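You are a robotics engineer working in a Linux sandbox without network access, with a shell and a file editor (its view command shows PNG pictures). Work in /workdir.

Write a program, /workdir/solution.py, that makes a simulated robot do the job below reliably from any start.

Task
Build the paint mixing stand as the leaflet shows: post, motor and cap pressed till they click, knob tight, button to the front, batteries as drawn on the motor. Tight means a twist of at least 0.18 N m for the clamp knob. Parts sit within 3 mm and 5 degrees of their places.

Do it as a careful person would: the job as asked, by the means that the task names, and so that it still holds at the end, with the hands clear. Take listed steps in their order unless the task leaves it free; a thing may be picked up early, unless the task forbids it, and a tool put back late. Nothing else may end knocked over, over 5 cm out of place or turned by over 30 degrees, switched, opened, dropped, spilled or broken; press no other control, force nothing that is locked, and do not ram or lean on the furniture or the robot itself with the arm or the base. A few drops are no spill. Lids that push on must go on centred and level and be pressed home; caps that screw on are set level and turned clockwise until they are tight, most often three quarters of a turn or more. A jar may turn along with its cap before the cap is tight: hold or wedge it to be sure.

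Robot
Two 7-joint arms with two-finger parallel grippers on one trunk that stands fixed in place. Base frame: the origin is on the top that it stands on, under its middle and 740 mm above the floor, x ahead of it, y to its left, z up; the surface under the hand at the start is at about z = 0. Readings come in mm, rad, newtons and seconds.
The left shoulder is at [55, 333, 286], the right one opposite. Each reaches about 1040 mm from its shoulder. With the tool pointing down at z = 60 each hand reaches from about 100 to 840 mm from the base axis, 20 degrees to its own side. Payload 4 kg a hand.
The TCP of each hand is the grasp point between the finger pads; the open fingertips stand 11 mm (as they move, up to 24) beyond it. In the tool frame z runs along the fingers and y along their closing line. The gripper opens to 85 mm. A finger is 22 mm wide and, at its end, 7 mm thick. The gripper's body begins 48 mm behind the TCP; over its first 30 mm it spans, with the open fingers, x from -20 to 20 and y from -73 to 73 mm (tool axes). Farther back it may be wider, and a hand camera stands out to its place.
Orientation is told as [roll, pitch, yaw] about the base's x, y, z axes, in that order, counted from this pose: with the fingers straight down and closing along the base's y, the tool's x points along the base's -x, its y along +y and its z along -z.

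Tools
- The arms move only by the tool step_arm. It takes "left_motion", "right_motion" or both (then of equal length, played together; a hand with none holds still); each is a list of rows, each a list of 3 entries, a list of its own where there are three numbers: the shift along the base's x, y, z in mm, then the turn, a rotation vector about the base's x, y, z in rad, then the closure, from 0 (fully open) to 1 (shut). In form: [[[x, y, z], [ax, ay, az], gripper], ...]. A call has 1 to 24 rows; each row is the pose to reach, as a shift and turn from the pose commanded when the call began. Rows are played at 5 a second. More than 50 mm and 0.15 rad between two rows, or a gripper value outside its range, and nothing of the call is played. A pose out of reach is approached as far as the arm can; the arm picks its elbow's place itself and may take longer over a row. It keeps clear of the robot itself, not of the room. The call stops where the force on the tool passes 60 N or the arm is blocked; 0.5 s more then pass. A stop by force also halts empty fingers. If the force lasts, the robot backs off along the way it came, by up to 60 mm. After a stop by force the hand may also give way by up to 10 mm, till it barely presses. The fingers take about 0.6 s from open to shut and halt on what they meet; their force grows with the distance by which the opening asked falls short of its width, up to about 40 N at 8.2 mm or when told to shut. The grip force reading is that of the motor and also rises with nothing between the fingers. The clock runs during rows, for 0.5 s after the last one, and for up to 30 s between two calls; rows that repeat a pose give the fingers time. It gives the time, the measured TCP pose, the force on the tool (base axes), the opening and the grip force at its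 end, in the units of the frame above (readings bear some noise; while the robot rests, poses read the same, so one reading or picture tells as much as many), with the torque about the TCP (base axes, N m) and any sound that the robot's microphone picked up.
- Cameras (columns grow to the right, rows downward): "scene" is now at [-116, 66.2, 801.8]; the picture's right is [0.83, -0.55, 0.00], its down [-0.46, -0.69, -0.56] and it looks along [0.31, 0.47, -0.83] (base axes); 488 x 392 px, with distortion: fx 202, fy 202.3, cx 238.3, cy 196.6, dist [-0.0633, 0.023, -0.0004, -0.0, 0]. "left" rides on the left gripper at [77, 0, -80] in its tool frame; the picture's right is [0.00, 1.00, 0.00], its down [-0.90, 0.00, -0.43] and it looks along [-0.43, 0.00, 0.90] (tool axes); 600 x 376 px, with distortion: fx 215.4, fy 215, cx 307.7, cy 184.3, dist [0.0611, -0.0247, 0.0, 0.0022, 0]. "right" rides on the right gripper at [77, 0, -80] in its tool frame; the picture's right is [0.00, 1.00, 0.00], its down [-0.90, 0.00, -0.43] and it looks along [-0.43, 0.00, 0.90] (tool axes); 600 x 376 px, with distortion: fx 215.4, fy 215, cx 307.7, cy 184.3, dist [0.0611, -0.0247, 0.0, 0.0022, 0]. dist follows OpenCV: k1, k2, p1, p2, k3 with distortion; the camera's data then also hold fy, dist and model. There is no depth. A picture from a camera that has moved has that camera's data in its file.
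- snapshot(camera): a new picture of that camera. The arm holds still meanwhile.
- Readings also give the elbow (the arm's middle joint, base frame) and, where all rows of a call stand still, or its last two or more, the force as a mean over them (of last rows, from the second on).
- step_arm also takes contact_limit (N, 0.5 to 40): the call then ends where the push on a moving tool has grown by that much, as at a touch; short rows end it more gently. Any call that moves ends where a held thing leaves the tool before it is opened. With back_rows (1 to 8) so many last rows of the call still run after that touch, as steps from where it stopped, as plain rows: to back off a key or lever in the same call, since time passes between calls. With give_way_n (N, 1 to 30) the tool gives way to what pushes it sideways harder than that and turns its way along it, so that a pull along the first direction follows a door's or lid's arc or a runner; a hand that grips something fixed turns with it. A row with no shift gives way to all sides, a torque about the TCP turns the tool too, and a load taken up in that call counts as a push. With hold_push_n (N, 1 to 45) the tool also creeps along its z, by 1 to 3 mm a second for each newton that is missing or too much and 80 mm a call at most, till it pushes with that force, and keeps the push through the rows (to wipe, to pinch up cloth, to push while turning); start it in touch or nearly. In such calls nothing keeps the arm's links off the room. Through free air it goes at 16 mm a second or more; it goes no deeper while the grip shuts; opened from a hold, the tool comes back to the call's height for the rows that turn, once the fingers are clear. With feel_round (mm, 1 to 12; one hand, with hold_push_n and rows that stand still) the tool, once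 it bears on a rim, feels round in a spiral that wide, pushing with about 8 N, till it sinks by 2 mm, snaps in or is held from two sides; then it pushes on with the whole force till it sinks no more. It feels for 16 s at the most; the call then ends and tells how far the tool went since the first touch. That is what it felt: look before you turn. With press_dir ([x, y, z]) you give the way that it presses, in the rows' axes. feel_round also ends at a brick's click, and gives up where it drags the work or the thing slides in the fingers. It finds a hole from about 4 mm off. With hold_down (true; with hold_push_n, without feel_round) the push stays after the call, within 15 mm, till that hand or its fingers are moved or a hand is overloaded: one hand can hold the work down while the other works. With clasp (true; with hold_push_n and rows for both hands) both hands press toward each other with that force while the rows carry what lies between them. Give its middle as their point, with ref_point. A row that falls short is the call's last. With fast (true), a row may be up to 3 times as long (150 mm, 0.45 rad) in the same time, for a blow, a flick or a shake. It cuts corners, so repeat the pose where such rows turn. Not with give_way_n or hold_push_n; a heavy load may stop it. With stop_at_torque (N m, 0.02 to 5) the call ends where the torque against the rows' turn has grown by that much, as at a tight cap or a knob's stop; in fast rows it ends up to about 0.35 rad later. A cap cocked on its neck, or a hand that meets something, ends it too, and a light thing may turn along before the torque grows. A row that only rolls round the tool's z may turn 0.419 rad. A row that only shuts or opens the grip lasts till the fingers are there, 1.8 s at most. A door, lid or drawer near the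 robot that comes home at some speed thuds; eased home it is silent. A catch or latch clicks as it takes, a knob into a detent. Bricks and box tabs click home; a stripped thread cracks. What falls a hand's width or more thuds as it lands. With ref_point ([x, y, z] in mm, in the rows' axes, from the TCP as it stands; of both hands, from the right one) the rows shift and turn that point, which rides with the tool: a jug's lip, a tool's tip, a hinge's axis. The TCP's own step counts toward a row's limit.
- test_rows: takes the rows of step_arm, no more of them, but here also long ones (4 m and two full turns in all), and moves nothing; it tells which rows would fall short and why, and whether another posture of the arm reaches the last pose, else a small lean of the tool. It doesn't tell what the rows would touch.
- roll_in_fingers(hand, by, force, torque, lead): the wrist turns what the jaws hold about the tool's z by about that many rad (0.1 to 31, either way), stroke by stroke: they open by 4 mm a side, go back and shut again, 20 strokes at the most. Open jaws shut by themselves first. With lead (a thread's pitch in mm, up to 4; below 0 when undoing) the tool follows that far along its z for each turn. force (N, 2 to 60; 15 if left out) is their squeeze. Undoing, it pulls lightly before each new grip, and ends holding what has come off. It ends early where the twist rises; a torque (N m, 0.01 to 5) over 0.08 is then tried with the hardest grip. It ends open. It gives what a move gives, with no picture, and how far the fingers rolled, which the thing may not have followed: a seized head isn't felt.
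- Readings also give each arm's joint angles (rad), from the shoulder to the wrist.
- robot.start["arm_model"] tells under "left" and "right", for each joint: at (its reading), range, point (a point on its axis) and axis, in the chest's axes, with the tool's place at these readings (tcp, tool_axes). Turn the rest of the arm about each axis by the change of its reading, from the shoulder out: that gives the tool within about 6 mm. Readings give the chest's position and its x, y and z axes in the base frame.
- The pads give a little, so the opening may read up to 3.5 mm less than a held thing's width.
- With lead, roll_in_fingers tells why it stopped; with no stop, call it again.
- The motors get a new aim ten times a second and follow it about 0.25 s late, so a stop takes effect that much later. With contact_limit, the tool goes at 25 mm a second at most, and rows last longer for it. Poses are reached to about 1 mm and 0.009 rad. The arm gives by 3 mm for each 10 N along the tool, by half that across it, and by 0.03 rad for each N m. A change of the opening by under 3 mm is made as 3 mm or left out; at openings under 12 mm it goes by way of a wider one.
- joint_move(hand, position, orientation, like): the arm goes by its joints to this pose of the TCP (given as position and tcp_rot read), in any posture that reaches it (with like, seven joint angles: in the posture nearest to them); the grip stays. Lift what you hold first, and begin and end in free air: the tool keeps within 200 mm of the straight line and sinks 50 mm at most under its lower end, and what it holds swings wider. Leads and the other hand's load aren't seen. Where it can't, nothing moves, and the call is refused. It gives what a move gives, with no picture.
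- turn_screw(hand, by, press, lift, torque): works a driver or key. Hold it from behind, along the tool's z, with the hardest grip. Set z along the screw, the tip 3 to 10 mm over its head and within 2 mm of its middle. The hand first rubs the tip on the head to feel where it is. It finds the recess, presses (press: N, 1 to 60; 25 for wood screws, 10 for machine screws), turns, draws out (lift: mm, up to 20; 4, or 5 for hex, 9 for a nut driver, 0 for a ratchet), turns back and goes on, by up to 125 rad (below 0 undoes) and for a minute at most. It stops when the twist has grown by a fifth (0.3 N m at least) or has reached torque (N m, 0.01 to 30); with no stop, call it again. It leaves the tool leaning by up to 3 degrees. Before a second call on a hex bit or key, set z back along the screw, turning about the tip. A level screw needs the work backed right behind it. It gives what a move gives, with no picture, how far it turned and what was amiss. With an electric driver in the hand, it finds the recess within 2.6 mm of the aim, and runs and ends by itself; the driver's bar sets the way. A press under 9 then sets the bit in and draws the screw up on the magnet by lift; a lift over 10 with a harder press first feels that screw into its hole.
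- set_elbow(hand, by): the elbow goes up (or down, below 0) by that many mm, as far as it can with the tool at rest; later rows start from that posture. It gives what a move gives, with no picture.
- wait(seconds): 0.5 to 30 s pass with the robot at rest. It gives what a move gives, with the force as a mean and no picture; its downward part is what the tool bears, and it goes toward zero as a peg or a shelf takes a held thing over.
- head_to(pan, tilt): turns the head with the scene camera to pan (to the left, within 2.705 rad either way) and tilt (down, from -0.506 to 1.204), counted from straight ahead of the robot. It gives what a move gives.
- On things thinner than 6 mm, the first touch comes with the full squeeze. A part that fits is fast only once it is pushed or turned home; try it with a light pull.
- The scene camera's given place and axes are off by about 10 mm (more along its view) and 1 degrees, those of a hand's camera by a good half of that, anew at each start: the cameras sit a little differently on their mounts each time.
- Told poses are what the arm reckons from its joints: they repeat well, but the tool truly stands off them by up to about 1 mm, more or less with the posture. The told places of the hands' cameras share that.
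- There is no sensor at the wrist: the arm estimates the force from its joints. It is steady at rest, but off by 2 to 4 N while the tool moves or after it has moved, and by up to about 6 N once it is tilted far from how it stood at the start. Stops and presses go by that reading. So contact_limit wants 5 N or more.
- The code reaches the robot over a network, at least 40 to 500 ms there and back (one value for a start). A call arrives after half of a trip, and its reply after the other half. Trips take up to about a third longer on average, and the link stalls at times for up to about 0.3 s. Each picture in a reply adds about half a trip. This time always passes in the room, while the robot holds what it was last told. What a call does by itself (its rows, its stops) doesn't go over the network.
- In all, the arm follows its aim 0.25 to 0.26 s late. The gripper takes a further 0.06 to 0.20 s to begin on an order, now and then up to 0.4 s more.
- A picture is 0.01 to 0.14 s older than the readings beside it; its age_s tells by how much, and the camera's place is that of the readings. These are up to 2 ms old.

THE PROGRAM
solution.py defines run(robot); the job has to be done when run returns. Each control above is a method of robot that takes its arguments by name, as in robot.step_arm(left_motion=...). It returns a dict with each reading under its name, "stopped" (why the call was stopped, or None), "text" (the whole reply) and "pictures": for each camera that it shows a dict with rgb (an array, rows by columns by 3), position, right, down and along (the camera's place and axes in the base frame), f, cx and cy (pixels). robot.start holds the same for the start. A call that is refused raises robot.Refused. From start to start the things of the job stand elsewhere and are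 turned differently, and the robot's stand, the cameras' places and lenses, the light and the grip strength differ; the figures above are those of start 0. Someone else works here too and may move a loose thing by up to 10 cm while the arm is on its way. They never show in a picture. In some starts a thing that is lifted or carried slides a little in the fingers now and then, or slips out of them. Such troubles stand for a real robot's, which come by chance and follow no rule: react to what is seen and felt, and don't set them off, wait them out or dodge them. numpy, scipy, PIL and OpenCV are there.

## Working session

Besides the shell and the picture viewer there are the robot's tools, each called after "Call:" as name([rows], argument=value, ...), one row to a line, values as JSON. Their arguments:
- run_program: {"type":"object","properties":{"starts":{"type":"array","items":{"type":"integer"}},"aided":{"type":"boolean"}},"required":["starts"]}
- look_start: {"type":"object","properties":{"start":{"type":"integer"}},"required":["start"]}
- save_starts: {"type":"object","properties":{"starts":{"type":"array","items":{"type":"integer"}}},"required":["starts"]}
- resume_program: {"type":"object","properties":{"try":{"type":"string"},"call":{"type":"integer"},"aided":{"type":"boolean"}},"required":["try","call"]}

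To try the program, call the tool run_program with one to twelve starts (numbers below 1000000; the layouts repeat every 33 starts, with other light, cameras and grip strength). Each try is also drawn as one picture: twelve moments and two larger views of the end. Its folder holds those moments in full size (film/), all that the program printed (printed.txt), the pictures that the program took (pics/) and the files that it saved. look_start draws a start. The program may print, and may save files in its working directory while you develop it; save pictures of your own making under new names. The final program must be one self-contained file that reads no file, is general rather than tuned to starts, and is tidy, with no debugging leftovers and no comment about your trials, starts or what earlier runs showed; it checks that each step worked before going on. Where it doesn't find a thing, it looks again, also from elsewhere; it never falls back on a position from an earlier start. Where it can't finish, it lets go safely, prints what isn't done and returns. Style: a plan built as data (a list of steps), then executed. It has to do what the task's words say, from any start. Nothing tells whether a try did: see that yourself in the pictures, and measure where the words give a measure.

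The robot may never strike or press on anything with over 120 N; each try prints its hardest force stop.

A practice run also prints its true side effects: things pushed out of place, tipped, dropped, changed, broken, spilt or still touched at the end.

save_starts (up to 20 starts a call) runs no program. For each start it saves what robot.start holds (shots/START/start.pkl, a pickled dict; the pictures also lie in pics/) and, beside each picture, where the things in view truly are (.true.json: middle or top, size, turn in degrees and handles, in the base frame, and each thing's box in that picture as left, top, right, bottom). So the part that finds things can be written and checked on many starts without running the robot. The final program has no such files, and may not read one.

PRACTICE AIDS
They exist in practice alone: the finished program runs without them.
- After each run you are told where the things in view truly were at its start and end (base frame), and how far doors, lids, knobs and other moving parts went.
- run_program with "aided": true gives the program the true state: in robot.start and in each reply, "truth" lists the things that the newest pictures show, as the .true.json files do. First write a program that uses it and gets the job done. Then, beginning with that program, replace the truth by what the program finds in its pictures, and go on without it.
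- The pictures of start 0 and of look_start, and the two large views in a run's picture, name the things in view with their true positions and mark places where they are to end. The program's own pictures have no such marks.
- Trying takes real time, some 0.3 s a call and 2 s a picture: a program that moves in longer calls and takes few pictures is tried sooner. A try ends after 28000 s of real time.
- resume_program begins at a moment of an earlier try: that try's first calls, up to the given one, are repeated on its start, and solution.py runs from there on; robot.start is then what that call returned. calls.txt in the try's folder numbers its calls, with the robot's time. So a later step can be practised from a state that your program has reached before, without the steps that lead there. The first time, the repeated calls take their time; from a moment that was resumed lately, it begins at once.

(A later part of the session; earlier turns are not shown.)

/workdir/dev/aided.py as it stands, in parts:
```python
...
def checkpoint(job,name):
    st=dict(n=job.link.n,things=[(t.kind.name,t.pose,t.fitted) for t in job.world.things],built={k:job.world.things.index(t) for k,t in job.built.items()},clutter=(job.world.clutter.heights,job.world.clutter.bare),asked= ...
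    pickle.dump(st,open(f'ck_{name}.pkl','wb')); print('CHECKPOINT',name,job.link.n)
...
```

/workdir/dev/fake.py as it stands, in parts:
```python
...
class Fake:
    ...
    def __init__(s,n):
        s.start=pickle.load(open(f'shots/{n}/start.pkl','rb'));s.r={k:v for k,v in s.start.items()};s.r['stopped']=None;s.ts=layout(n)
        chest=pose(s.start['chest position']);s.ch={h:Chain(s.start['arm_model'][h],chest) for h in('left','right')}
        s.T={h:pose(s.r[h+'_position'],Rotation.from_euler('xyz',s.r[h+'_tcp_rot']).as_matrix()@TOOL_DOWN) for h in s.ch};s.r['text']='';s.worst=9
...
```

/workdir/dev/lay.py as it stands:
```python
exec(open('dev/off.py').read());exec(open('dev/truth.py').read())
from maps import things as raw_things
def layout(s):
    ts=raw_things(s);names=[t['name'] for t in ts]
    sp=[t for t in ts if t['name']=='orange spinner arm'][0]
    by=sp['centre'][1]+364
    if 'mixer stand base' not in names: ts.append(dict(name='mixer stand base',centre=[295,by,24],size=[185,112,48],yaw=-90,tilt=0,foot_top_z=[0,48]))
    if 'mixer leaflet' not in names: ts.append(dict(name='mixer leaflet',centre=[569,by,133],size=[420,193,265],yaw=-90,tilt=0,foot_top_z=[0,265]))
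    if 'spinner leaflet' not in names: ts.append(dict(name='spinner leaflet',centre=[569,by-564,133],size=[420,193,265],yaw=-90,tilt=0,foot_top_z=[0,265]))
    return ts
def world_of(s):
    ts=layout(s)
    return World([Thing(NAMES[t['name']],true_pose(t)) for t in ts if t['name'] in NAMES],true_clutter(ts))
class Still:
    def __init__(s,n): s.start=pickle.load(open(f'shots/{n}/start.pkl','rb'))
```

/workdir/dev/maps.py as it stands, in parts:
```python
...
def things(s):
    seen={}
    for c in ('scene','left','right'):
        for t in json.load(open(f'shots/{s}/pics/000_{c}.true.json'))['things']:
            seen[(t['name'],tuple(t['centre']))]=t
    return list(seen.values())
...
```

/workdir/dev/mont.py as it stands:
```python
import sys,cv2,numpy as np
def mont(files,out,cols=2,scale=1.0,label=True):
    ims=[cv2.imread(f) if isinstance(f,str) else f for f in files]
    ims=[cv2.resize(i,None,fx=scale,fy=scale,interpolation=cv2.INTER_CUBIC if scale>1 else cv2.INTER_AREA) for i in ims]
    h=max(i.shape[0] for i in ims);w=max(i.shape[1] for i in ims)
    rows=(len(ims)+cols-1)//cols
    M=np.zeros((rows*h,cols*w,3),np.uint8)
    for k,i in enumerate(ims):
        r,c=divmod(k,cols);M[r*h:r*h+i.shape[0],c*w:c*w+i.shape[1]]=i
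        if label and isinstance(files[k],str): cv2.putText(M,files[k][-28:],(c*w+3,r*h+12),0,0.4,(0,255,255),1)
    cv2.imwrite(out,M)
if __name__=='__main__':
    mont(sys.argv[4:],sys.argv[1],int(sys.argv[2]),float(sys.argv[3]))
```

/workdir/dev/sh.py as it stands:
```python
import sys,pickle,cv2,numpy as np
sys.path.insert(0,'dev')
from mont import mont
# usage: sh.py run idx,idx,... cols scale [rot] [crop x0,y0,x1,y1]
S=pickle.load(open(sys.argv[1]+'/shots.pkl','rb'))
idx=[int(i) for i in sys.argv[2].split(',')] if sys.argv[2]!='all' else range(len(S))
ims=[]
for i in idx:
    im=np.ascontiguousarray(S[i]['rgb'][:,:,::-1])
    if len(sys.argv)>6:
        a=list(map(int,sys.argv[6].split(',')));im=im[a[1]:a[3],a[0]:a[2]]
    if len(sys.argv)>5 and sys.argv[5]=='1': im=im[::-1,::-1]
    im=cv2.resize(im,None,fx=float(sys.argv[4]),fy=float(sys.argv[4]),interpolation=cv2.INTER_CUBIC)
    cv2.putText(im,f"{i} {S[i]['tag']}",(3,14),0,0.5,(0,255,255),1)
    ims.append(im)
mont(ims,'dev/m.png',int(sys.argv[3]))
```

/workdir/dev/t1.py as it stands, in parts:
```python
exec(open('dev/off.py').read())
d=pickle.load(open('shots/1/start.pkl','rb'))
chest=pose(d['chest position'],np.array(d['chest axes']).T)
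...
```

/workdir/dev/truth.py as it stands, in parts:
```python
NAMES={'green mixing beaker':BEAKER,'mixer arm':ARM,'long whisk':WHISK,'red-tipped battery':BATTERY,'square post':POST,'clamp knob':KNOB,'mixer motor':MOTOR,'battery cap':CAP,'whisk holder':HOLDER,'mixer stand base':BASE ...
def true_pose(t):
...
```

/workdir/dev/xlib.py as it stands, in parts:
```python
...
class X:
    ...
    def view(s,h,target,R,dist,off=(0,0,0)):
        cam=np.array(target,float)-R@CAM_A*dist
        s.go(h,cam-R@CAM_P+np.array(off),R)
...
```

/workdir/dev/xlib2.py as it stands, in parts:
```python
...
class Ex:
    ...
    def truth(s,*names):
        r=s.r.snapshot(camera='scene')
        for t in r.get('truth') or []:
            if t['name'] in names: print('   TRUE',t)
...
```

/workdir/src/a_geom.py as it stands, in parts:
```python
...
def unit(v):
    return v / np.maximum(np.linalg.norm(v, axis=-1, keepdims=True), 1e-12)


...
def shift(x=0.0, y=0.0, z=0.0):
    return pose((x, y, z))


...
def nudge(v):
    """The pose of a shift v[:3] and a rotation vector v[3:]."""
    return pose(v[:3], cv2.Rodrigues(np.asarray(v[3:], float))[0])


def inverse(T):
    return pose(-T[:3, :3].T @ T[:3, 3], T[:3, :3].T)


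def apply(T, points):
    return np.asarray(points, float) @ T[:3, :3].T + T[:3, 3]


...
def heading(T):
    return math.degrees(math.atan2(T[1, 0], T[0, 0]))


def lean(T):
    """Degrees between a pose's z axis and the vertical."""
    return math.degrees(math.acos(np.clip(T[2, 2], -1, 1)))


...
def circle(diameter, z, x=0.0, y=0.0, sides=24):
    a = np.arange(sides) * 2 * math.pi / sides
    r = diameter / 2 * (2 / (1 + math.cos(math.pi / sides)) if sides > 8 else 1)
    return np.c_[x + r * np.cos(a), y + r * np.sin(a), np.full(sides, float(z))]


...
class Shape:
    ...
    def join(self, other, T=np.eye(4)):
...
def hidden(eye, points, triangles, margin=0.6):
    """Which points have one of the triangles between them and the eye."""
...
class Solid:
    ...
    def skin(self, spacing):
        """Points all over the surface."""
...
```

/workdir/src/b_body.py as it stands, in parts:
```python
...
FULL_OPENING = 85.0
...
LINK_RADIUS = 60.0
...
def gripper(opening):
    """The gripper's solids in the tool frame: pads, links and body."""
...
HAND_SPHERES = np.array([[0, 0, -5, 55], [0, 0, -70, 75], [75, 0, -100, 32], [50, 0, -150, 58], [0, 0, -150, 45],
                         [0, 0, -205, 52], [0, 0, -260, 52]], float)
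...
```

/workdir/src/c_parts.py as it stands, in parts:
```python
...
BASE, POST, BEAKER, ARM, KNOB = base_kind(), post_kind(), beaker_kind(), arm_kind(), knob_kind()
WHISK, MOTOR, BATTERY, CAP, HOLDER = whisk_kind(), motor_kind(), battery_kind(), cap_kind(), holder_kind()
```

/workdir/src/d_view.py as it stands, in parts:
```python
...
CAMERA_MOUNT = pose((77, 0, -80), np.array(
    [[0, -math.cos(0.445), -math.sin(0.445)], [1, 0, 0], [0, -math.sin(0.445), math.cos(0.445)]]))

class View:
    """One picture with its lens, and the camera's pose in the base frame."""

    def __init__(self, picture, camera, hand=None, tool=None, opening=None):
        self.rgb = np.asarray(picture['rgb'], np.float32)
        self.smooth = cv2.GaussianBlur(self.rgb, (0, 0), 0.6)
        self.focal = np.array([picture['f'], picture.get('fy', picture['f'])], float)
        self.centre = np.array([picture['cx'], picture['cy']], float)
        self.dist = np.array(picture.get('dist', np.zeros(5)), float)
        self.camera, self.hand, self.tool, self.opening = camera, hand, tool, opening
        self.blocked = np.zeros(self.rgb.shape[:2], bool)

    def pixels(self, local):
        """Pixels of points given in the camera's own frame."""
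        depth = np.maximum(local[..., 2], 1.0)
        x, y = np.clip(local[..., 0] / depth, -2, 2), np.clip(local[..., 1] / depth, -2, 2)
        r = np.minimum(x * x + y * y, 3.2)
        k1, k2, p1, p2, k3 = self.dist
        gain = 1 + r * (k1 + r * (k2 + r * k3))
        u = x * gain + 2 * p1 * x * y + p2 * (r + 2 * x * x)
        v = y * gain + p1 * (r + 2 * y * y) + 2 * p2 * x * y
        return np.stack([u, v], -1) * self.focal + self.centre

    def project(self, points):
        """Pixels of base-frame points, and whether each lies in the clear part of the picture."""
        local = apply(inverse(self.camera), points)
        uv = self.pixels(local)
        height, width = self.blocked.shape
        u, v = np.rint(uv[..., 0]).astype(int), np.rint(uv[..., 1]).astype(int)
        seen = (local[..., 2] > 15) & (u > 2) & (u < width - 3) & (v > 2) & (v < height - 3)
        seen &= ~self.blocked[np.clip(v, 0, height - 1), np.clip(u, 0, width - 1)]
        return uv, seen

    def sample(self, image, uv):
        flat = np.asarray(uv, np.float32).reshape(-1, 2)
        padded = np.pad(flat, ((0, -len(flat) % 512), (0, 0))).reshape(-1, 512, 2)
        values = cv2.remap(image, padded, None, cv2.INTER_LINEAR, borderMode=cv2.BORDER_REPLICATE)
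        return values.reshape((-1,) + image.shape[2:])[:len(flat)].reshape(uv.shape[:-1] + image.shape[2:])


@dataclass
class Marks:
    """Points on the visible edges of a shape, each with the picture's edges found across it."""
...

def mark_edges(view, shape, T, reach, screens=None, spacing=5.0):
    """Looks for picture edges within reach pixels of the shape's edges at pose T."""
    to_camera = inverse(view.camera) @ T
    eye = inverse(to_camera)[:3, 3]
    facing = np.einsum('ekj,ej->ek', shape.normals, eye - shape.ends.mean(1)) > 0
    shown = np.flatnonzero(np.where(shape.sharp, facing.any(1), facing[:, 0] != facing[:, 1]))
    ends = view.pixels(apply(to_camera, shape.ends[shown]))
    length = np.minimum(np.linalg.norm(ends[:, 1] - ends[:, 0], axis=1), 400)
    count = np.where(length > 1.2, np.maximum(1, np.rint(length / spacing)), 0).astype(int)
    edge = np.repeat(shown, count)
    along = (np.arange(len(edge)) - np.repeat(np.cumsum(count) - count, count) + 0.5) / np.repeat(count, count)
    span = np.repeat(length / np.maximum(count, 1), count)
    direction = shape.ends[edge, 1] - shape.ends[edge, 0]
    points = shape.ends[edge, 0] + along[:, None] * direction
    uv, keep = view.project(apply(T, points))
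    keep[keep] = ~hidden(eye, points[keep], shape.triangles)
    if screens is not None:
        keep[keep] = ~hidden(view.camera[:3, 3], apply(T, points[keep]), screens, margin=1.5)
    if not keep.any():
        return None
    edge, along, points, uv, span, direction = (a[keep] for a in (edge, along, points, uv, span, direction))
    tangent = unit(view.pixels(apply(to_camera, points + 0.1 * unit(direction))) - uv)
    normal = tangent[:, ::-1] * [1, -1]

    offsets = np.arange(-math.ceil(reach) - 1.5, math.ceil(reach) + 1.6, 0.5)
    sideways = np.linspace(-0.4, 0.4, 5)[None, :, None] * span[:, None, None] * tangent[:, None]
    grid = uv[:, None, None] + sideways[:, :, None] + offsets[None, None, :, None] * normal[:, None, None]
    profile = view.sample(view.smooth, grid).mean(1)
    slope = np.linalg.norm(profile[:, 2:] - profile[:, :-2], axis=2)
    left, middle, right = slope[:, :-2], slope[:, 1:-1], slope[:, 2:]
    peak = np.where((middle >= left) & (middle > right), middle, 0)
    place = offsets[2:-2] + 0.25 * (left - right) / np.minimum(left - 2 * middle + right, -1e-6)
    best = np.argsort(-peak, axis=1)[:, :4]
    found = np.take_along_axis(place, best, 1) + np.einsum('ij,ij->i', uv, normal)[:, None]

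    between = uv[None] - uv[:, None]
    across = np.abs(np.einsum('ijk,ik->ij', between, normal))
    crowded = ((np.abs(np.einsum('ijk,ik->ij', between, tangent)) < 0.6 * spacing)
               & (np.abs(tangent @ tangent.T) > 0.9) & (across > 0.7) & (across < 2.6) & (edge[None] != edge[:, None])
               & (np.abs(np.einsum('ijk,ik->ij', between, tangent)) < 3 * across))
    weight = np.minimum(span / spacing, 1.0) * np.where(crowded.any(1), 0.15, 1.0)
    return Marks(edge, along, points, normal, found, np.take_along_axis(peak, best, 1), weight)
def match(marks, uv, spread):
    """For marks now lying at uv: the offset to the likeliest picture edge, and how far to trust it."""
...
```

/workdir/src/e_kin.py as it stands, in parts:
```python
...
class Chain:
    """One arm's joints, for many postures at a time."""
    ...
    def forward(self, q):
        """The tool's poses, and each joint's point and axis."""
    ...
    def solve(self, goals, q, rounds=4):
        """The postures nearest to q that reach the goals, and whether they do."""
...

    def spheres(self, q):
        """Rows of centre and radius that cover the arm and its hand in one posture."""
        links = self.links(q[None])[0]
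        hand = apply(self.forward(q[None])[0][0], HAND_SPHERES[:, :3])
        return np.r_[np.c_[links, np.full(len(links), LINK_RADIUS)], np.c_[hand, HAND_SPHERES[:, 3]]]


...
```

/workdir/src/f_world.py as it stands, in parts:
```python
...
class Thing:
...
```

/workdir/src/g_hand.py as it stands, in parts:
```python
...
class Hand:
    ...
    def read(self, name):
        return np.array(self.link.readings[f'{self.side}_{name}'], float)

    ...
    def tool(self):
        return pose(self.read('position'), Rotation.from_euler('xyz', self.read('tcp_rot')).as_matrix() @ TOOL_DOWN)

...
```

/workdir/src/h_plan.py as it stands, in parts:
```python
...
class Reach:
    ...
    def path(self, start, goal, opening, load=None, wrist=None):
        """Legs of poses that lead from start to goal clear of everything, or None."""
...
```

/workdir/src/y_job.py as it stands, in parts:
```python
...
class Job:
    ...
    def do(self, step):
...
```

View /workdir/runs/012_start22/film.png

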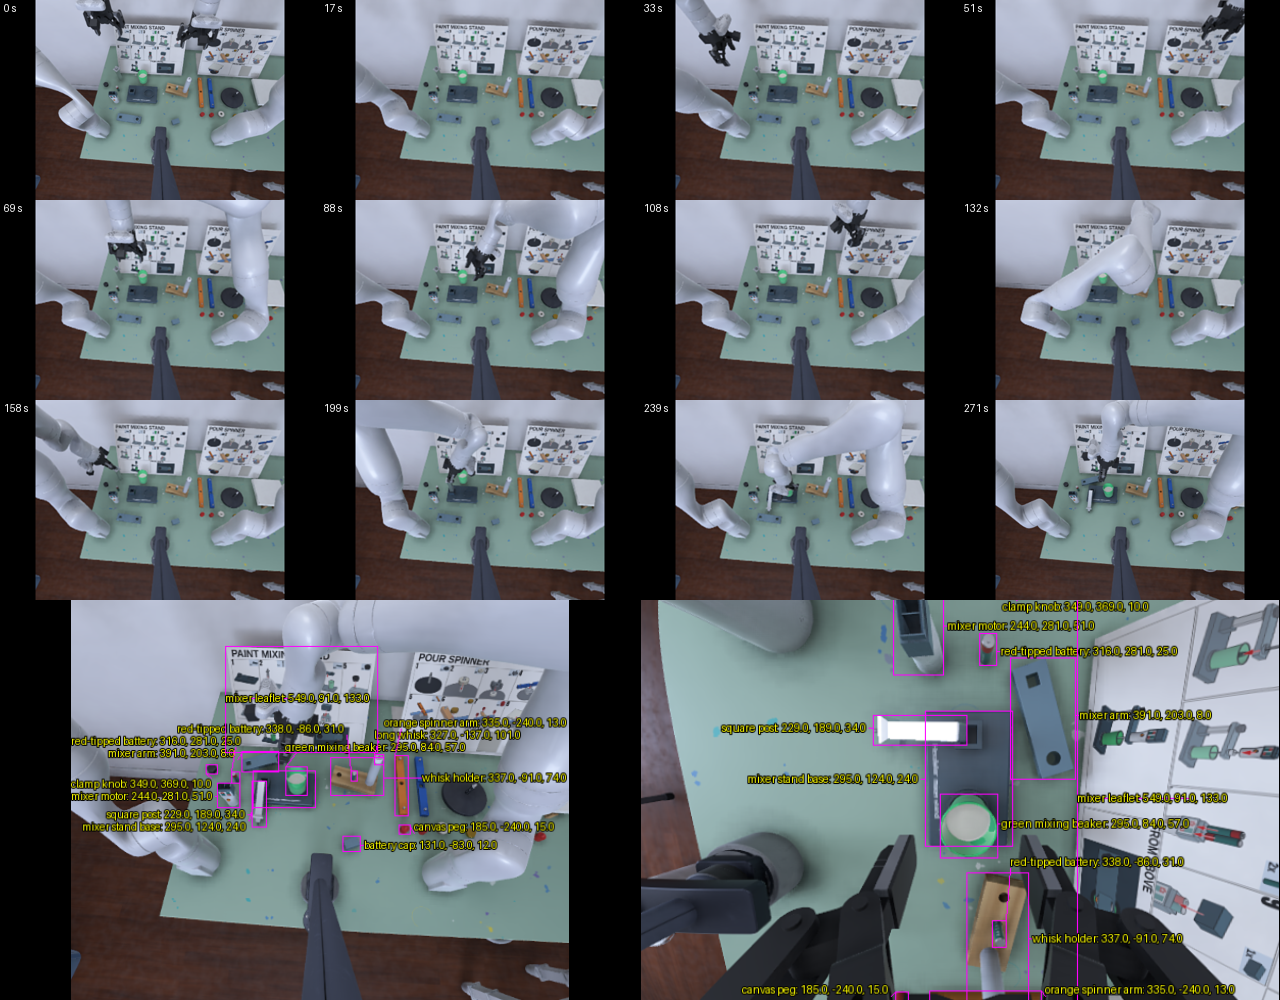

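```bash
cd /workdir && python - <<'E'
import pickle
S=pickle.load(open('runs/012_start22/shots.pkl','rb'));print([(i,s['tag']) for i,s in enumerate(S)])
E
python dev/sh.py runs/012_start22 0,1,2,3,4,5,6,7,8,17,18,19,20,22,24 3 1.05 1
```

```text
[(0, '8 '), (1, '12 '), (2, '16 '), (3, '20 '), (4, '24 '), (5, '31 '), (6, '34 '), (7, '38 '), (8, '42 '), (9, '46 '), (10, '50 '), (11, '55 '), (12, '62 '), (13, '71 '), (14, '76 '), (15, '82 '), (16, '86 '), (17, '91 see post'), (18, '93 see post'), (19, '97 held post'), (20, '104 held post'), (21, '105 see base'), (22, '107 held post'), (23, '108 see base'), (24, '113 '), (25, '116 see post'), (26, '123 see beaker'), (27, '125 see beaker'), (28, '129 held beaker'), (29, '133 held beaker'), (30, '134 see base'), (31, '136 held beaker'), (32, '137 see base'), (33, '140 '), (34, '143 see beaker'), (35, '145 see arm'), (36, '147 see arm'), (37, '151 held arm'), (38, '154 held arm'), (39, '155 see base'), (40, '157 held arm'), (41, '158 see base'), (42, '161 '), (43, '164 see arm')]
```

View /workdir/dev/m.png

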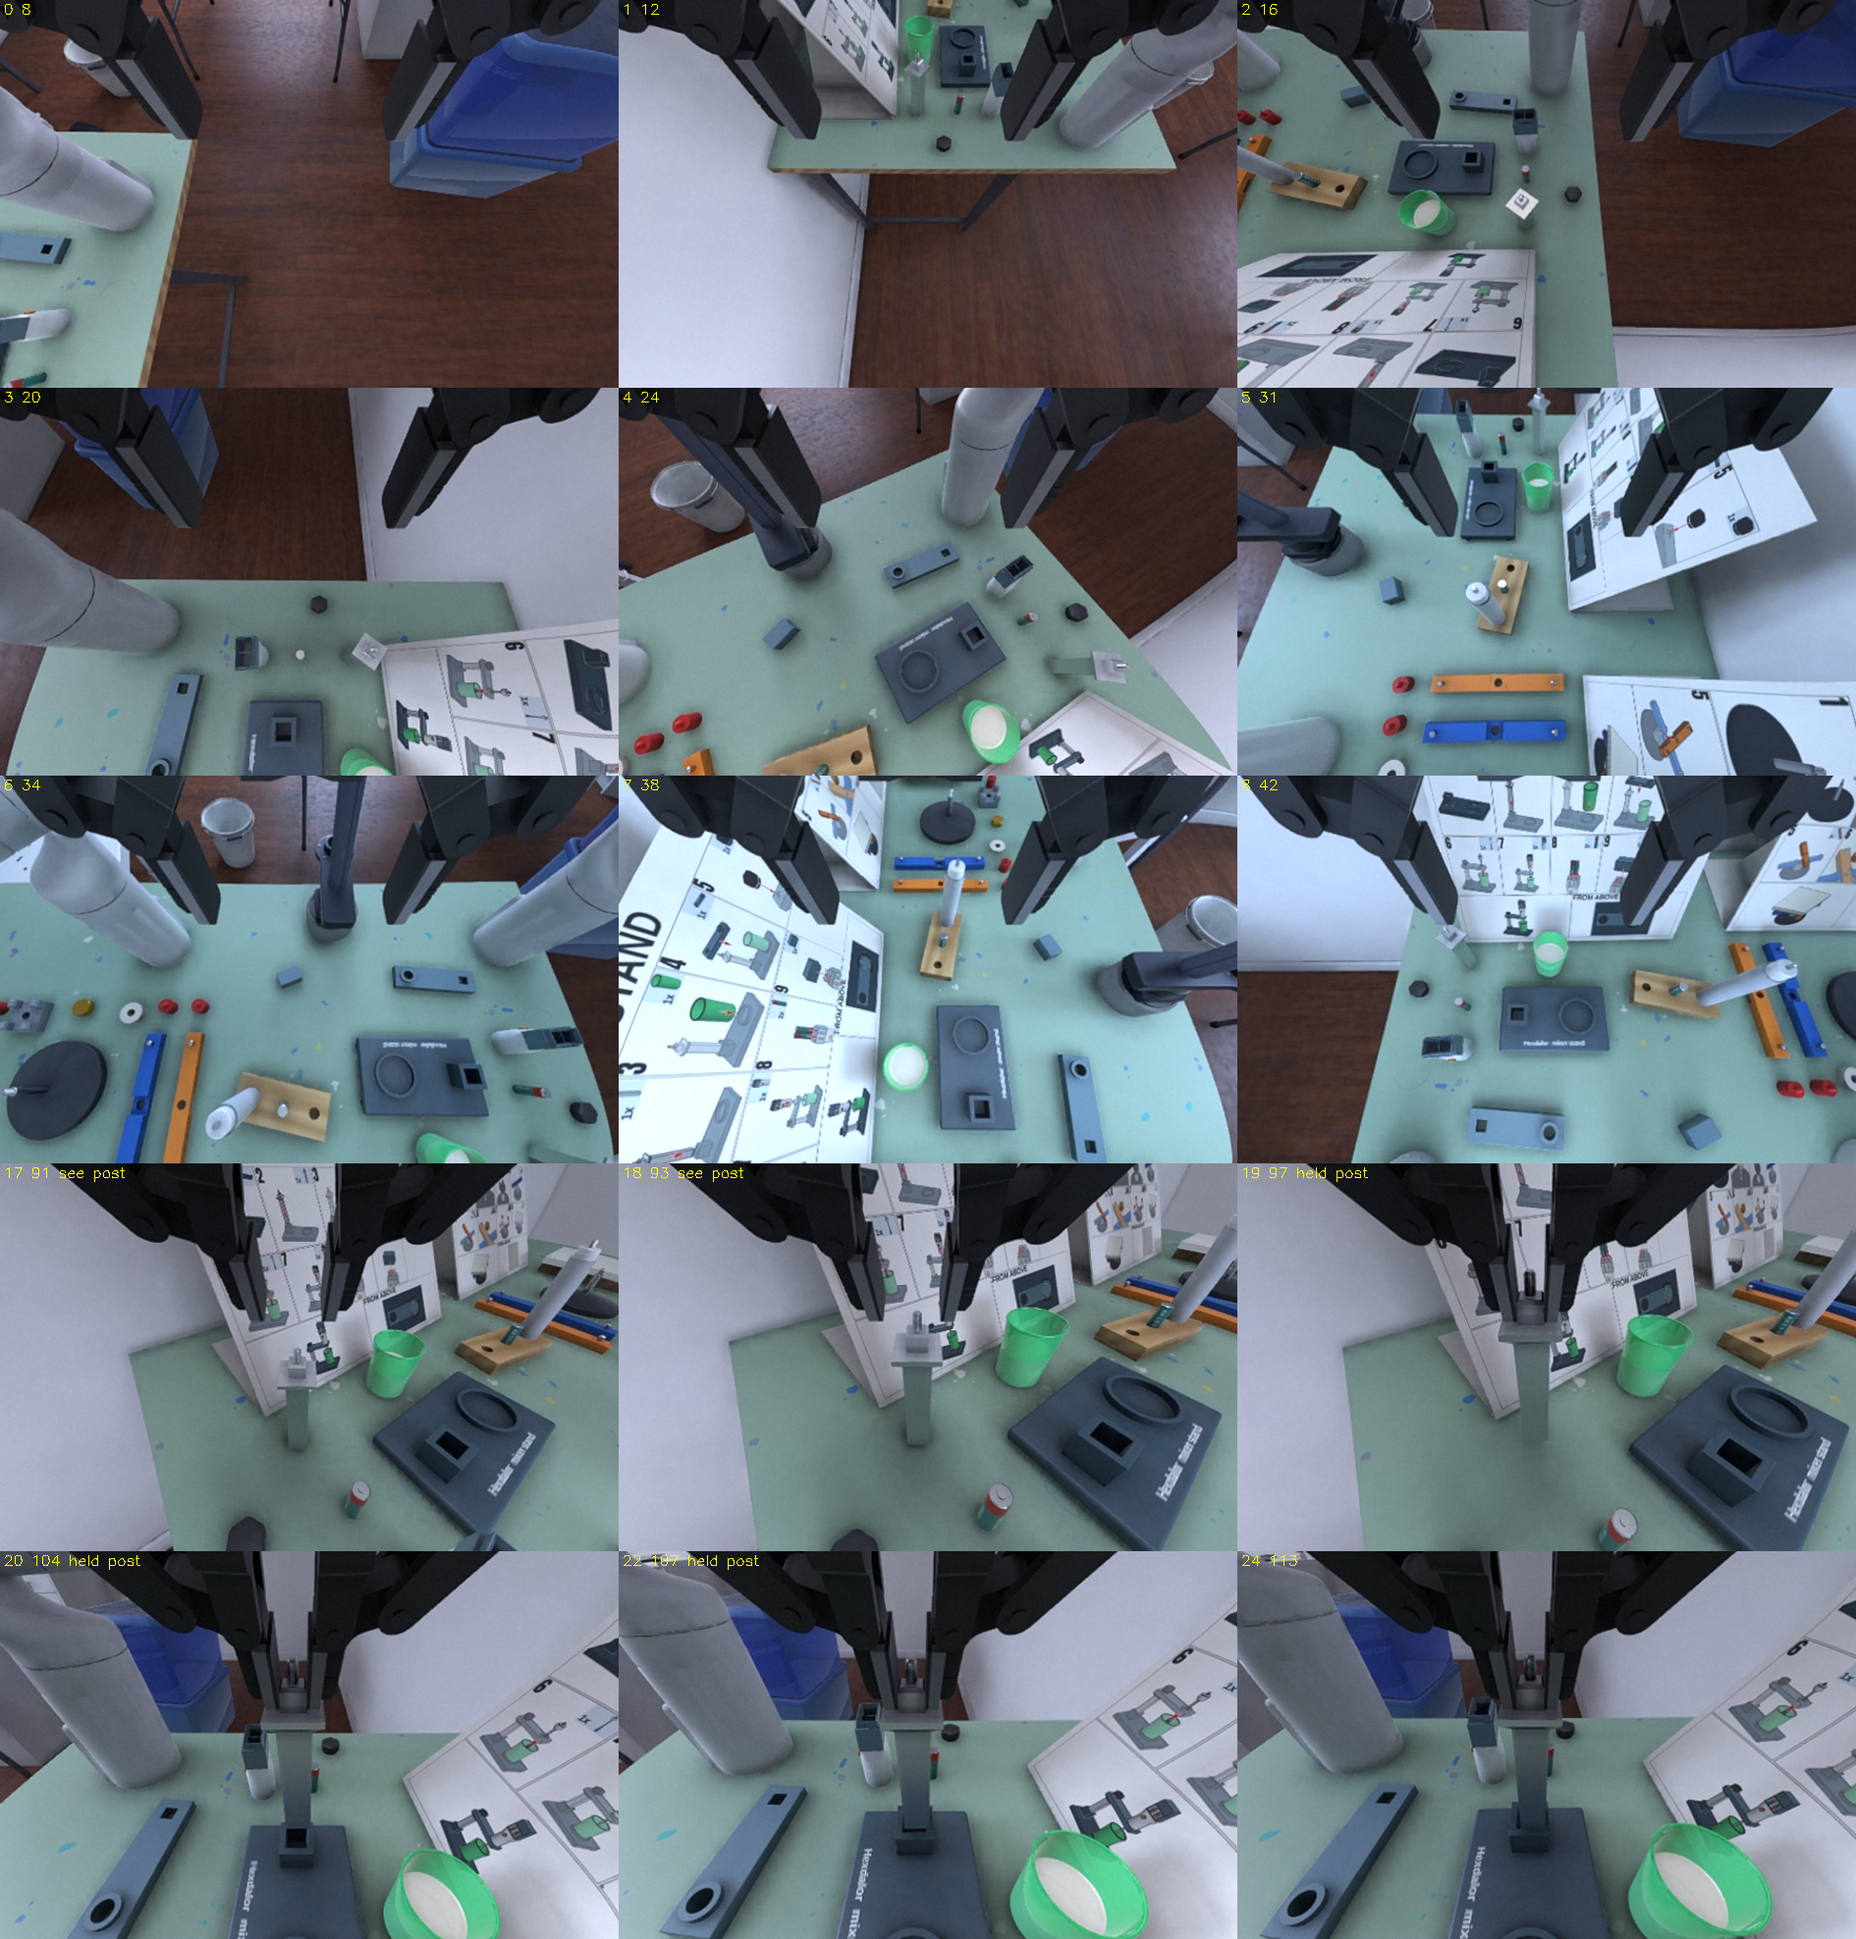

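```bash
cd /workdir && python - <<'E'
s=open('src/d_view.py').read()
a=s.index("class View");b=s.index("    def pixels")
s=s[:a]+'''class View:
    """One picture with its lens, the pose told for its camera, and the robot as it stood."""

    def __init__(self, picture, side, tool, opening, spheres):
        self.rgb = np.asarray(picture['rgb'], np.float32)
        self.smooth = cv2.GaussianBlur(self.rgb, (0, 0), 0.6)
        self.focal = np.array([picture['f'], picture.get('fy', picture['f'])], float)
        self.centre = np.array([picture['cx'], picture['cy']], float)
        self.dist = np.array(picture.get('dist', np.zeros(5)), float)
        axes = Rotation.from_matrix(np.c_[picture['right'], picture['down'], picture['along']]).as_matrix()
        self.told = self.camera = pose(picture['position'], axes)
        self.side, self.tool, self.opening, self.spheres = side, tool, opening, spheres
        self.blocked = np.zeros(self.rgb.shape[:2], bool)

    def mount(self, correction, margin):
        """Corrects the camera's pose, and blocks out the robot with a margin in mm."""
        self.camera = self.told @ correction
        mask = np.zeros(self.rgb.shape[:2], np.uint8)
        pads, links, body = gripper(round(min(self.opening, FULL_OPENING)))
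        ball = unit(np.array(list(itertools.product((-1, -0.4, 0.4, 1), repeat=3))))
        hulls = [apply(self.tool, solid.skin(12))[:, None] + margin * ball[::3] for solid in pads + links + body[:2]]
        hulls += [sphere[:3] + (sphere[3] + margin) * ball for sphere in self.spheres]
        for hull in hulls:
            local = apply(inverse(self.camera), hull.reshape(-1, 3))
            local = local[local[:, 2] > 5]
            if len(local) > 2:
                cv2.fillConvexPoly(mask, cv2.convexHull(np.rint(self.pixels(local)).astype(np.int32)), 1)
        self.blocked = mask > 0
        return self

'''+s[b:]
s=s.replace("x, y = np.clip(local[..., 0] / depth, -2, 2), np.clip(local[..., 1] / depth, -2, 2)","x, y = local[..., 0] / depth, local[..., 1] / depth")
s=s.replace('''        u = x * gain + 2 * p1 * x * y + p2 * (r + 2 * x * x)
        v = y * gain + p1 * (r + 2 * y * y) + 2 * p2 * x * y
''','''        a, b = np.clip(x, -2, 2), np.clip(y, -2, 2)
        u = x * gain + 2 * p1 * a * b + p2 * (r + 2 * a * a)
        v = y * gain + p1 * (r + 2 * b * b) + 2 * p2 * a * b
''')
s=s.replace('''def mark_edges(view, shape, T, reach, screens=None, spacing=5.0):
    """Looks for picture edges within reach pixels of the shape's edges at pose T."""
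    to_camera = inverse(view.camera) @ T
''','''def mark_edges(view, camera, shape, T, reach, screens=None, spacing=5.0):
    """Looks for picture edges within reach pixels of the shape's edges at pose T."""
    to_camera = inverse(camera) @ T
''')
s=s.replace('''    uv, keep = view.project(apply(T, points))
    keep[keep]''','''    uv, keep = view.project(apply(T, points), camera)
    keep[keep]''')
s=s.replace("hidden(view.camera[:3, 3], apply","hidden(camera[:3, 3], apply")
s=s.replace('''    def project(self, points):
        """Pixels of base-frame points, and whether each lies in the clear part of the picture."""
        local = apply(inverse(self.camera), points)''','''    def project(self, points, camera=None):
        """Pixels of base-frame points, and whether each lies in the clear part of the picture."""
        local = apply(inverse(self.camera if camera is None else camera), points)''')
a=s.index("@dataclass\nclass Fit")
s=s[:a]+'''class Unknown:
    """A pose to be found: thought to be T, give or take sigma (mm, degrees) along and about the axes of a frame on it."""

    def __init__(self, T, sigma, frame=np.eye(4)):
        self.origin, self.back = T @ frame, inverse(frame)
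        self.scale = np.r_[sigma[:3], np.radians(sigma[3:])].astype(float)
        self.x = np.zeros(6)

    @property
    def frame(self):
        return self.origin @ nudge(self.x * self.scale)

    @property
    def pose(self):
        return self.frame @ self.back


@dataclass
class Sighting:
    """A shape in a view. Its pose is the place's, seen from carrier; errors are unknown moves of the camera."""
    view: View
    shape: Shape
    place: Unknown
    screens: np.ndarray = None
    errors: tuple = ()
    carrier: np.ndarray = field(default_factory=lambda: np.eye(4))
    marks: Marks = None
    support: float = 0.0
    count: float = 0.0

    @property
    def camera(self):
        return functools.reduce(np.matmul, [error.pose for error in self.errors], self.view.camera)

    def linearise(self, spread):
        """The marks' offsets from the picture's edges, their weights, and their slopes for each unknown."""
        marks, from_carrier = self.marks, inverse(self.camera) @ self.carrier
        local = apply(from_carrier @ self.place.pose, marks.points)
        uv = self.view.pixels(local)
        across = np.einsum('ikj,ij->ik', self.view.pixels(local[:, None] + 0.01 * np.eye(3)) - uv[:, None],
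                           marks.normal) / 0.01
        frame = from_carrier @ self.place.frame
        slopes = [np.c_[across @ frame[:3, :3], np.cross(local - frame[:3, 3], across) @ frame[:3, :3]] * self.place.scale]
        slopes += [-np.c_[across, np.cross(local, across)] * error.scale for error in self.errors]
        offset, trust = match(marks, uv, spread)
        self.support, self.count = marks.weight @ match(marks, uv, 0.8)[1], marks.weight.sum()
        return offset, marks.weight * trust / max(spread, 0.6) ** 2, np.concatenate(slopes, 1)


def adjust(sightings, reaches):
    """Moves the unknowns till the shapes' edges lie on those of the pictures. Returns the share that do."""
    unknowns = list(dict.fromkeys(u for s in sightings for u in (s.place, *s.errors)))
    for reach in reaches:
        for s in sightings:
            s.marks = mark_edges(s.view, s.camera, s.shape, s.carrier @ s.place.pose, reach, s.screens)
            s.support = s.count = 0.0
        for spread in np.geomspace(0.7 * reach, 0.3 * reach, 4):
            information, pull = np.eye(6 * len(unknowns)), -np.concatenate([u.x for u in unknowns])
            for s in (s for s in sightings if s.marks):
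                offset, weight, slope = s.linearise(spread)
                index = np.concatenate([6 * unknowns.index(u) + np.arange(6) for u in (s.place, *s.errors)])
                information[np.ix_(index, index)] += slope.T @ (slope * weight[:, None])
                pull[index] += slope.T @ (weight * offset)
            for unknown, step in zip(unknowns, np.linalg.solve(information, pull).reshape(-1, 6)):
                unknown.x = unknown.x + step
    return sum(s.support for s in sightings) / max(sum(s.count for s in sightings), 1e-6)
'''
open('src/d_view.py','w').write(s)
s=open('src/e_kin.py').read()
s=s.replace('''    def spheres(self, q):
        """Rows of centre and radius that cover the arm and its hand in one posture."""
        links = self.links(q[None])[0]
        hand = apply(self.forward(q[None])[0][0], HAND_SPHERES[:, :3])
        return np.r_[np.c_[links, np.full(len(links), LINK_RADIUS)], np.c_[hand, HAND_SPHERES[:, 3]]]
''','''    def spheres(self, q, with_hand=True):
        """Rows of centre and radius that cover the arm in one posture."""
        links = self.links(q[None])[0]
        hand = apply(self.forward(q[None])[0][0], HAND_SPHERES[:, :3])
        arm = np.c_[links, np.full(len(links), LINK_RADIUS)]
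        return np.r_[arm, np.c_[hand, HAND_SPHERES[:, 3]]] if with_hand else arm
''')
open('src/e_kin.py','w').write(s)
E
cat > dev/off.py <<'E'
import os;os.environ['OMP_NUM_THREADS']=os.environ['OPENBLAS_NUM_THREADS']='1'
import sys,pickle,glob,json,time
sys.path[:0]=['dev']
from mont import mont
for f in sorted(glob.glob('/workdir/src/[a-y]_*.py')):
    exec(compile(open(f).read(),f,'exec'))
exec(open('dev/truth.py').read())
np.set_printoptions(suppress=True,linewidth=200,precision=2)
KINDS={k.name:k for k in NAMES.values()}
_st=pickle.load(open('shots/1/start.pkl','rb'))
CH={h:Chain(_st['arm_model'][h],pose(_st['chest position'])) for h in('left','right')}
def load(run):
    V=[]
    for i,d in enumerate(pickle.load(open(glob.glob(f'runs/{run}*')[0]+'/shots.pkl','rb'))):
        h=d['hand'];sp=np.concatenate([CH[k].spheres(np.array(d['joints'][k]),k!=h) for k in CH])
        v=View(d,h,d['tools'][h],d['widths'][h],sp);v.tag=f"{i}:{d['tag']}";v.truth=d.get('truth');v.d=d;V.append(v)
    return V
def truth_things(V):
    ts=list({(t['name'],tuple(t['centre'])):t for v in V for t in v.truth}.values())
    return [Thing(NAMES[t['name']],true_pose(t)) for t in ts if t['name'] in NAMES]
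def draw(view,items,k=4,pad=15,box=None,gain=1.4,lines=True,size=None,screens=None,mask=False):
    pts=[];
    for shape,T in items:
        m=mark_edges(view,view.camera,shape,T,2,screens,spacing=2.5)
        if m is not None:
            uv=view.project(apply(T,m.points))[0];pts.append((uv,match(m,uv,0.8)[1]))
    if not pts and box is None: return np.zeros((10,10,3),np.uint8)
    if box is None:
        a=np.concatenate([p[0] for p in pts]);box=[*np.maximum(a.min(0)-pad,0).astype(int),*(a.max(0)+pad).astype(int)]
    im=view.rgb[:,:,::-1].copy()
    if mask: im[view.blocked,2]+=50
    im=im[box[1]:box[3],box[0]:box[2]]
    if size: k=min(size/im.shape[0],size/im.shape[1])
    im=np.clip(255*(im/255.)**(1/gain),0,255).astype(np.uint8)
    im=cv2.resize(im,None,fx=k,fy=k,interpolation=cv2.INTER_CUBIC)
    if lines:
      for uv,t in pts:
        for p,q in zip((uv-box[:2]+0.5)*k-0.5,t): cv2.circle(im,(int(p[0]*16),int(p[1]*16)),14 if k>1.5 else 6,(0,255,255) if q>0.4 else (0,0,255),-1,cv2.LINE_AA,4)
    im=np.ascontiguousarray(im[::-1,::-1]);cv2.putText(im,getattr(view,'tag',''),(2,12),0,0.4,(255,255,255),1)
    return im
def vec(T): return np.r_[T[:3,3],np.degrees(Rotation.from_matrix(T[:3,:3]).as_rotvec())]
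def fitdims(build,dims,free,T,views,sigma,reaches=(5,3,2,2),vs=0.25,per_view=None,screens=None):
    dims=dict(dims);nf=len(free);nv=len(views)
    x=np.zeros(nf+6+3*nv);sc=np.r_[[5]*nf,sigma[:3],np.radians(sigma[3:]),[vs]*(3*nv)];d0=dict(dims)
    def dd(x): return {**d0,**{k:d0[k]+x[i] for i,k in enumerate(free)}}
    def TT(x,j): return shift(*x[nf+6+3*j:nf+9+3*j])@(per_view[j] if per_view else np.eye(4))@T@nudge(x[nf:nf+6])
    for reach in reaches:
        sh=build(**dd(x));M=[mark_edges(v,v.camera,sh,TT(x,j),reach,screens) for j,v in enumerate(views)]
        dE=[(build(**dd(x+np.eye(len(x))[i]*1e-3)).ends-sh.ends)/1e-3 for i in range(nf)];xl=x.copy()
        for spread in np.geomspace(0.7*reach,0.3*reach,5):
            H=np.diag(1/sc**2);g=-x/sc**2;sup=cnt=0
            for j,(v,m) in enumerate(zip(views,M)):
                if m is None: continue
                def f(x):
                    E=sh.ends[m.edge]+sum((x[i]-xl[i])*dE[i][m.edge] for i in range(nf))
                    return v.pixels(apply(inverse(v.camera)@TT(x,j),E[:,0]+m.along[:,None]*(E[:,1]-E[:,0])))
                uv=f(x);off,tr=match(m,uv,spread);J=np.zeros((len(uv),len(x)))
                for i in list(range(nf+6))+[nf+6+3*j+k for k in range(3)]:
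                    d=np.zeros(len(x));d[i]=1e-4;J[:,i]=np.einsum('ij,ij->i',f(x+d)-uv,m.normal)/1e-4
                w=m.weight*tr/0.25;H+=J.T@(J*w[:,None]);g+=J.T@(w*off);sup+=m.weight@match(m,uv,0.8)[1];cnt+=m.weight.sum()
            x=x+np.linalg.solve(H,g)
    s=np.sqrt(np.diag(np.linalg.inv(H)))
    print(' '.join(f'{k}={dd(x)[k]:.2f}({s[i]:.2f})' for i,k in enumerate(free)),'support %.2f'%(sup/cnt))
    P=T@nudge(x[nf:nf+6]);print('  pose',P[:3,3],'yaw %.2f lean %.2f'%(heading(P),lean(P)))
    return dd(x),P,[TT(x,j) for j in range(nv)]
E
sed -i 's/;exec(open(.dev\/truth.py.).read())//' dev/lay.py
cat > dev/c1.py <<'E'
exec(open('dev/off.py').read())
V=load('012');T=truth_things(V[:9])
d=np.array([vec(inverse(v.tool@CAMERA_MOUNT)@v.told) for v in V]);print(d.mean(0),d.std(0))
def calib(views,things,reaches=(12,8,5,3,2,2)):
    for v in views: v.mount(np.eye(4),8)
    M={h:Unknown(np.eye(4),[6,6,6,.7,.7,.7]) for h in CH};U={t:Unknown(t.pose,[3,3,.3,.05,.05,2]) for t in things}
    S=[]
    for v in views:
        sh=Unknown(np.eye(4),[.4,.4,.4,.04,.04,.04]);v.sh=sh
        S+=[Sighting(v,t.kind.shape,U[t],None,(M[v.side],sh)) for t in things]
    t0=time.time();s=adjust(S,reaches)
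    print('support %.2f'%s,'%.1fs'%(time.time()-t0),{h:vec(M[h].pose) for h in M},vec(U[things[0]].pose))
    return M,U
B=[t for t in T if t.kind is BASE];big=B+[t for t in T if t.kind in(ARM,HOLDER,CAP,KNOB)]
calib(V[:9],B);calib(V[:9],big);calib(V[9:17],B);calib(V[9:17],big);calib(V[:17],B);M,U=calib(V[:17],big)
for t in big: print(t.kind.name,vec(U[t].pose),vec(t.pose))
print(np.array([vec(v.sh.pose) for v in V[:17]]))
for v in V: v.mount(M[v.side].pose,1.5)
pickle.dump({h:M[h].pose for h in M},open('dev/cal012.pkl','wb'))
mont([draw(V[i],[(t.kind.shape,U[t].pose if t in U else t.pose) for t in T],k=1.08,box=[0,0,600,376],mask=True) for i in (2,6,9,10,11,12,13,14,15,16,22,40)],'dev/m.png',3)
E
python dev/c1.py
```

```text
[ 0.01  0.22  0.33 -0.   -0.03  0.01] [0.3  0.58 0.77 0.05 0.05 0.05]
support 0.71 0.2s {'left': array([-5.56, -3.76,  7.84,  0.17,  0.13, -0.61]), 'right': array([ 3.52,  1.25, -6.67, -0.13, -0.16, -0.03])} [296.86 125.53   0.     0.01  -0.06 -89.73]
support 0.77 0.5s {'left': array([-3.62, -2.58, 10.23,  0.08, -0.01, -0.35]), 'right': array([ 0.89, -0.8 , -3.34, -0.33,  0.08, -0.14])} [295.01 124.34  -0.71   0.    -0.03 -89.67]
support 0.66 0.3s {'left': array([-1.87, -3.8 ,  6.19, -0.29, -0.37,  0.02]), 'right': array([ 3.25, -2.38, -4.76, -0.97, -0.46,  0.15])} [295.38 125.16  -0.18   0.    -0.1  -90.44]
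support 0.72 0.6s {'left': array([-4.49, -3.3 ,  8.36,  0.  ,  0.29, -0.4 ]), 'right': array([ 0.32, -1.05, -3.65, -0.56,  0.2 , -0.14])} [295.32 124.86  -0.89   0.04  -0.05 -89.78]
support 0.67 0.5s {'left': array([-2.38, -2.49,  7.14,  0.17, -0.17, -0.52]), 'right': array([ 1.76,  0.05, -4.57, -0.33, -0.03, -0.08])} [295.5  125.05  -0.62   0.06  -0.09 -89.87]
support 0.74 1.1s {'left': array([-4.18, -3.56,  9.89, -0.02,  0.09, -0.25]), 'right': array([ 0.8 , -0.99, -3.05, -0.41,  0.07, -0.07])} [295.05 124.31  -1.11   0.07  -0.09 -89.88]
base [295.05 124.31  -1.11   0.07  -0.09 -89.88] [295. 124.   0.   0.   0. -90.]
arm [133.27 184.19  -0.16   0.04  -0.02 -94.95] [134. 185.   0.  -0.  -0. -95.]
knob [349.34 368.57  -0.06  -0.    -0.   -91.69] [349. 369.   0.  -0.  -0. -92.]
cap [130.16 -84.31   0.29  -0.    -0.   113.01] [131. -83.   0.   0.   0. 113.]
holder [ 336.78  -92.22    0.73    0.     -0.07 -101.76] [ 337.  -91.    0.   -0.   -0. -102.]
[[-0.73  0.46  0.85 -0.03 -0.11  0.03]
 [ 0.3  -0.38  0.2   0.04  0.03  0.  ]
 [ 0.13 -0.58 -0.2   0.03  0.02 -0.02]
 [-0.86  1.01  0.3  -0.07 -0.05 -0.01]
 [ 0.38 -0.07 -0.49  0.01  0.01  0.01]
 [ 0.21 -0.33 -0.14  0.03  0.04 -0.02]
 [ 0.61  0.26 -0.07 -0.01  0.02  0.  ]
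 [-0.29  0.11 -0.94  0.03 -0.04 -0.03]
 [ 0.19 -0.45 -0.59  0.06 -0.02  0.01]
 [-0.41 -0.71 -0.11  0.03  0.01  0.04]
 [-0.49  0.28  0.32 -0.02 -0.03 -0.01]
 [ 0.42  0.66  0.9  -0.09  0.02  0.01]
 [-0.25  0.18  0.61 -0.02  0.   -0.  ]
 [-0.74  0.41  0.16 -0.01 -0.03 -0.03]
 [-0.02 -0.8  -0.09  0.    0.02  0.01]
 [ 0.87 -0.08 -0.59  0.01  0.08 -0.01]
 [ 0.66 -0.   -0.09  0.    0.03  0.01]]
```

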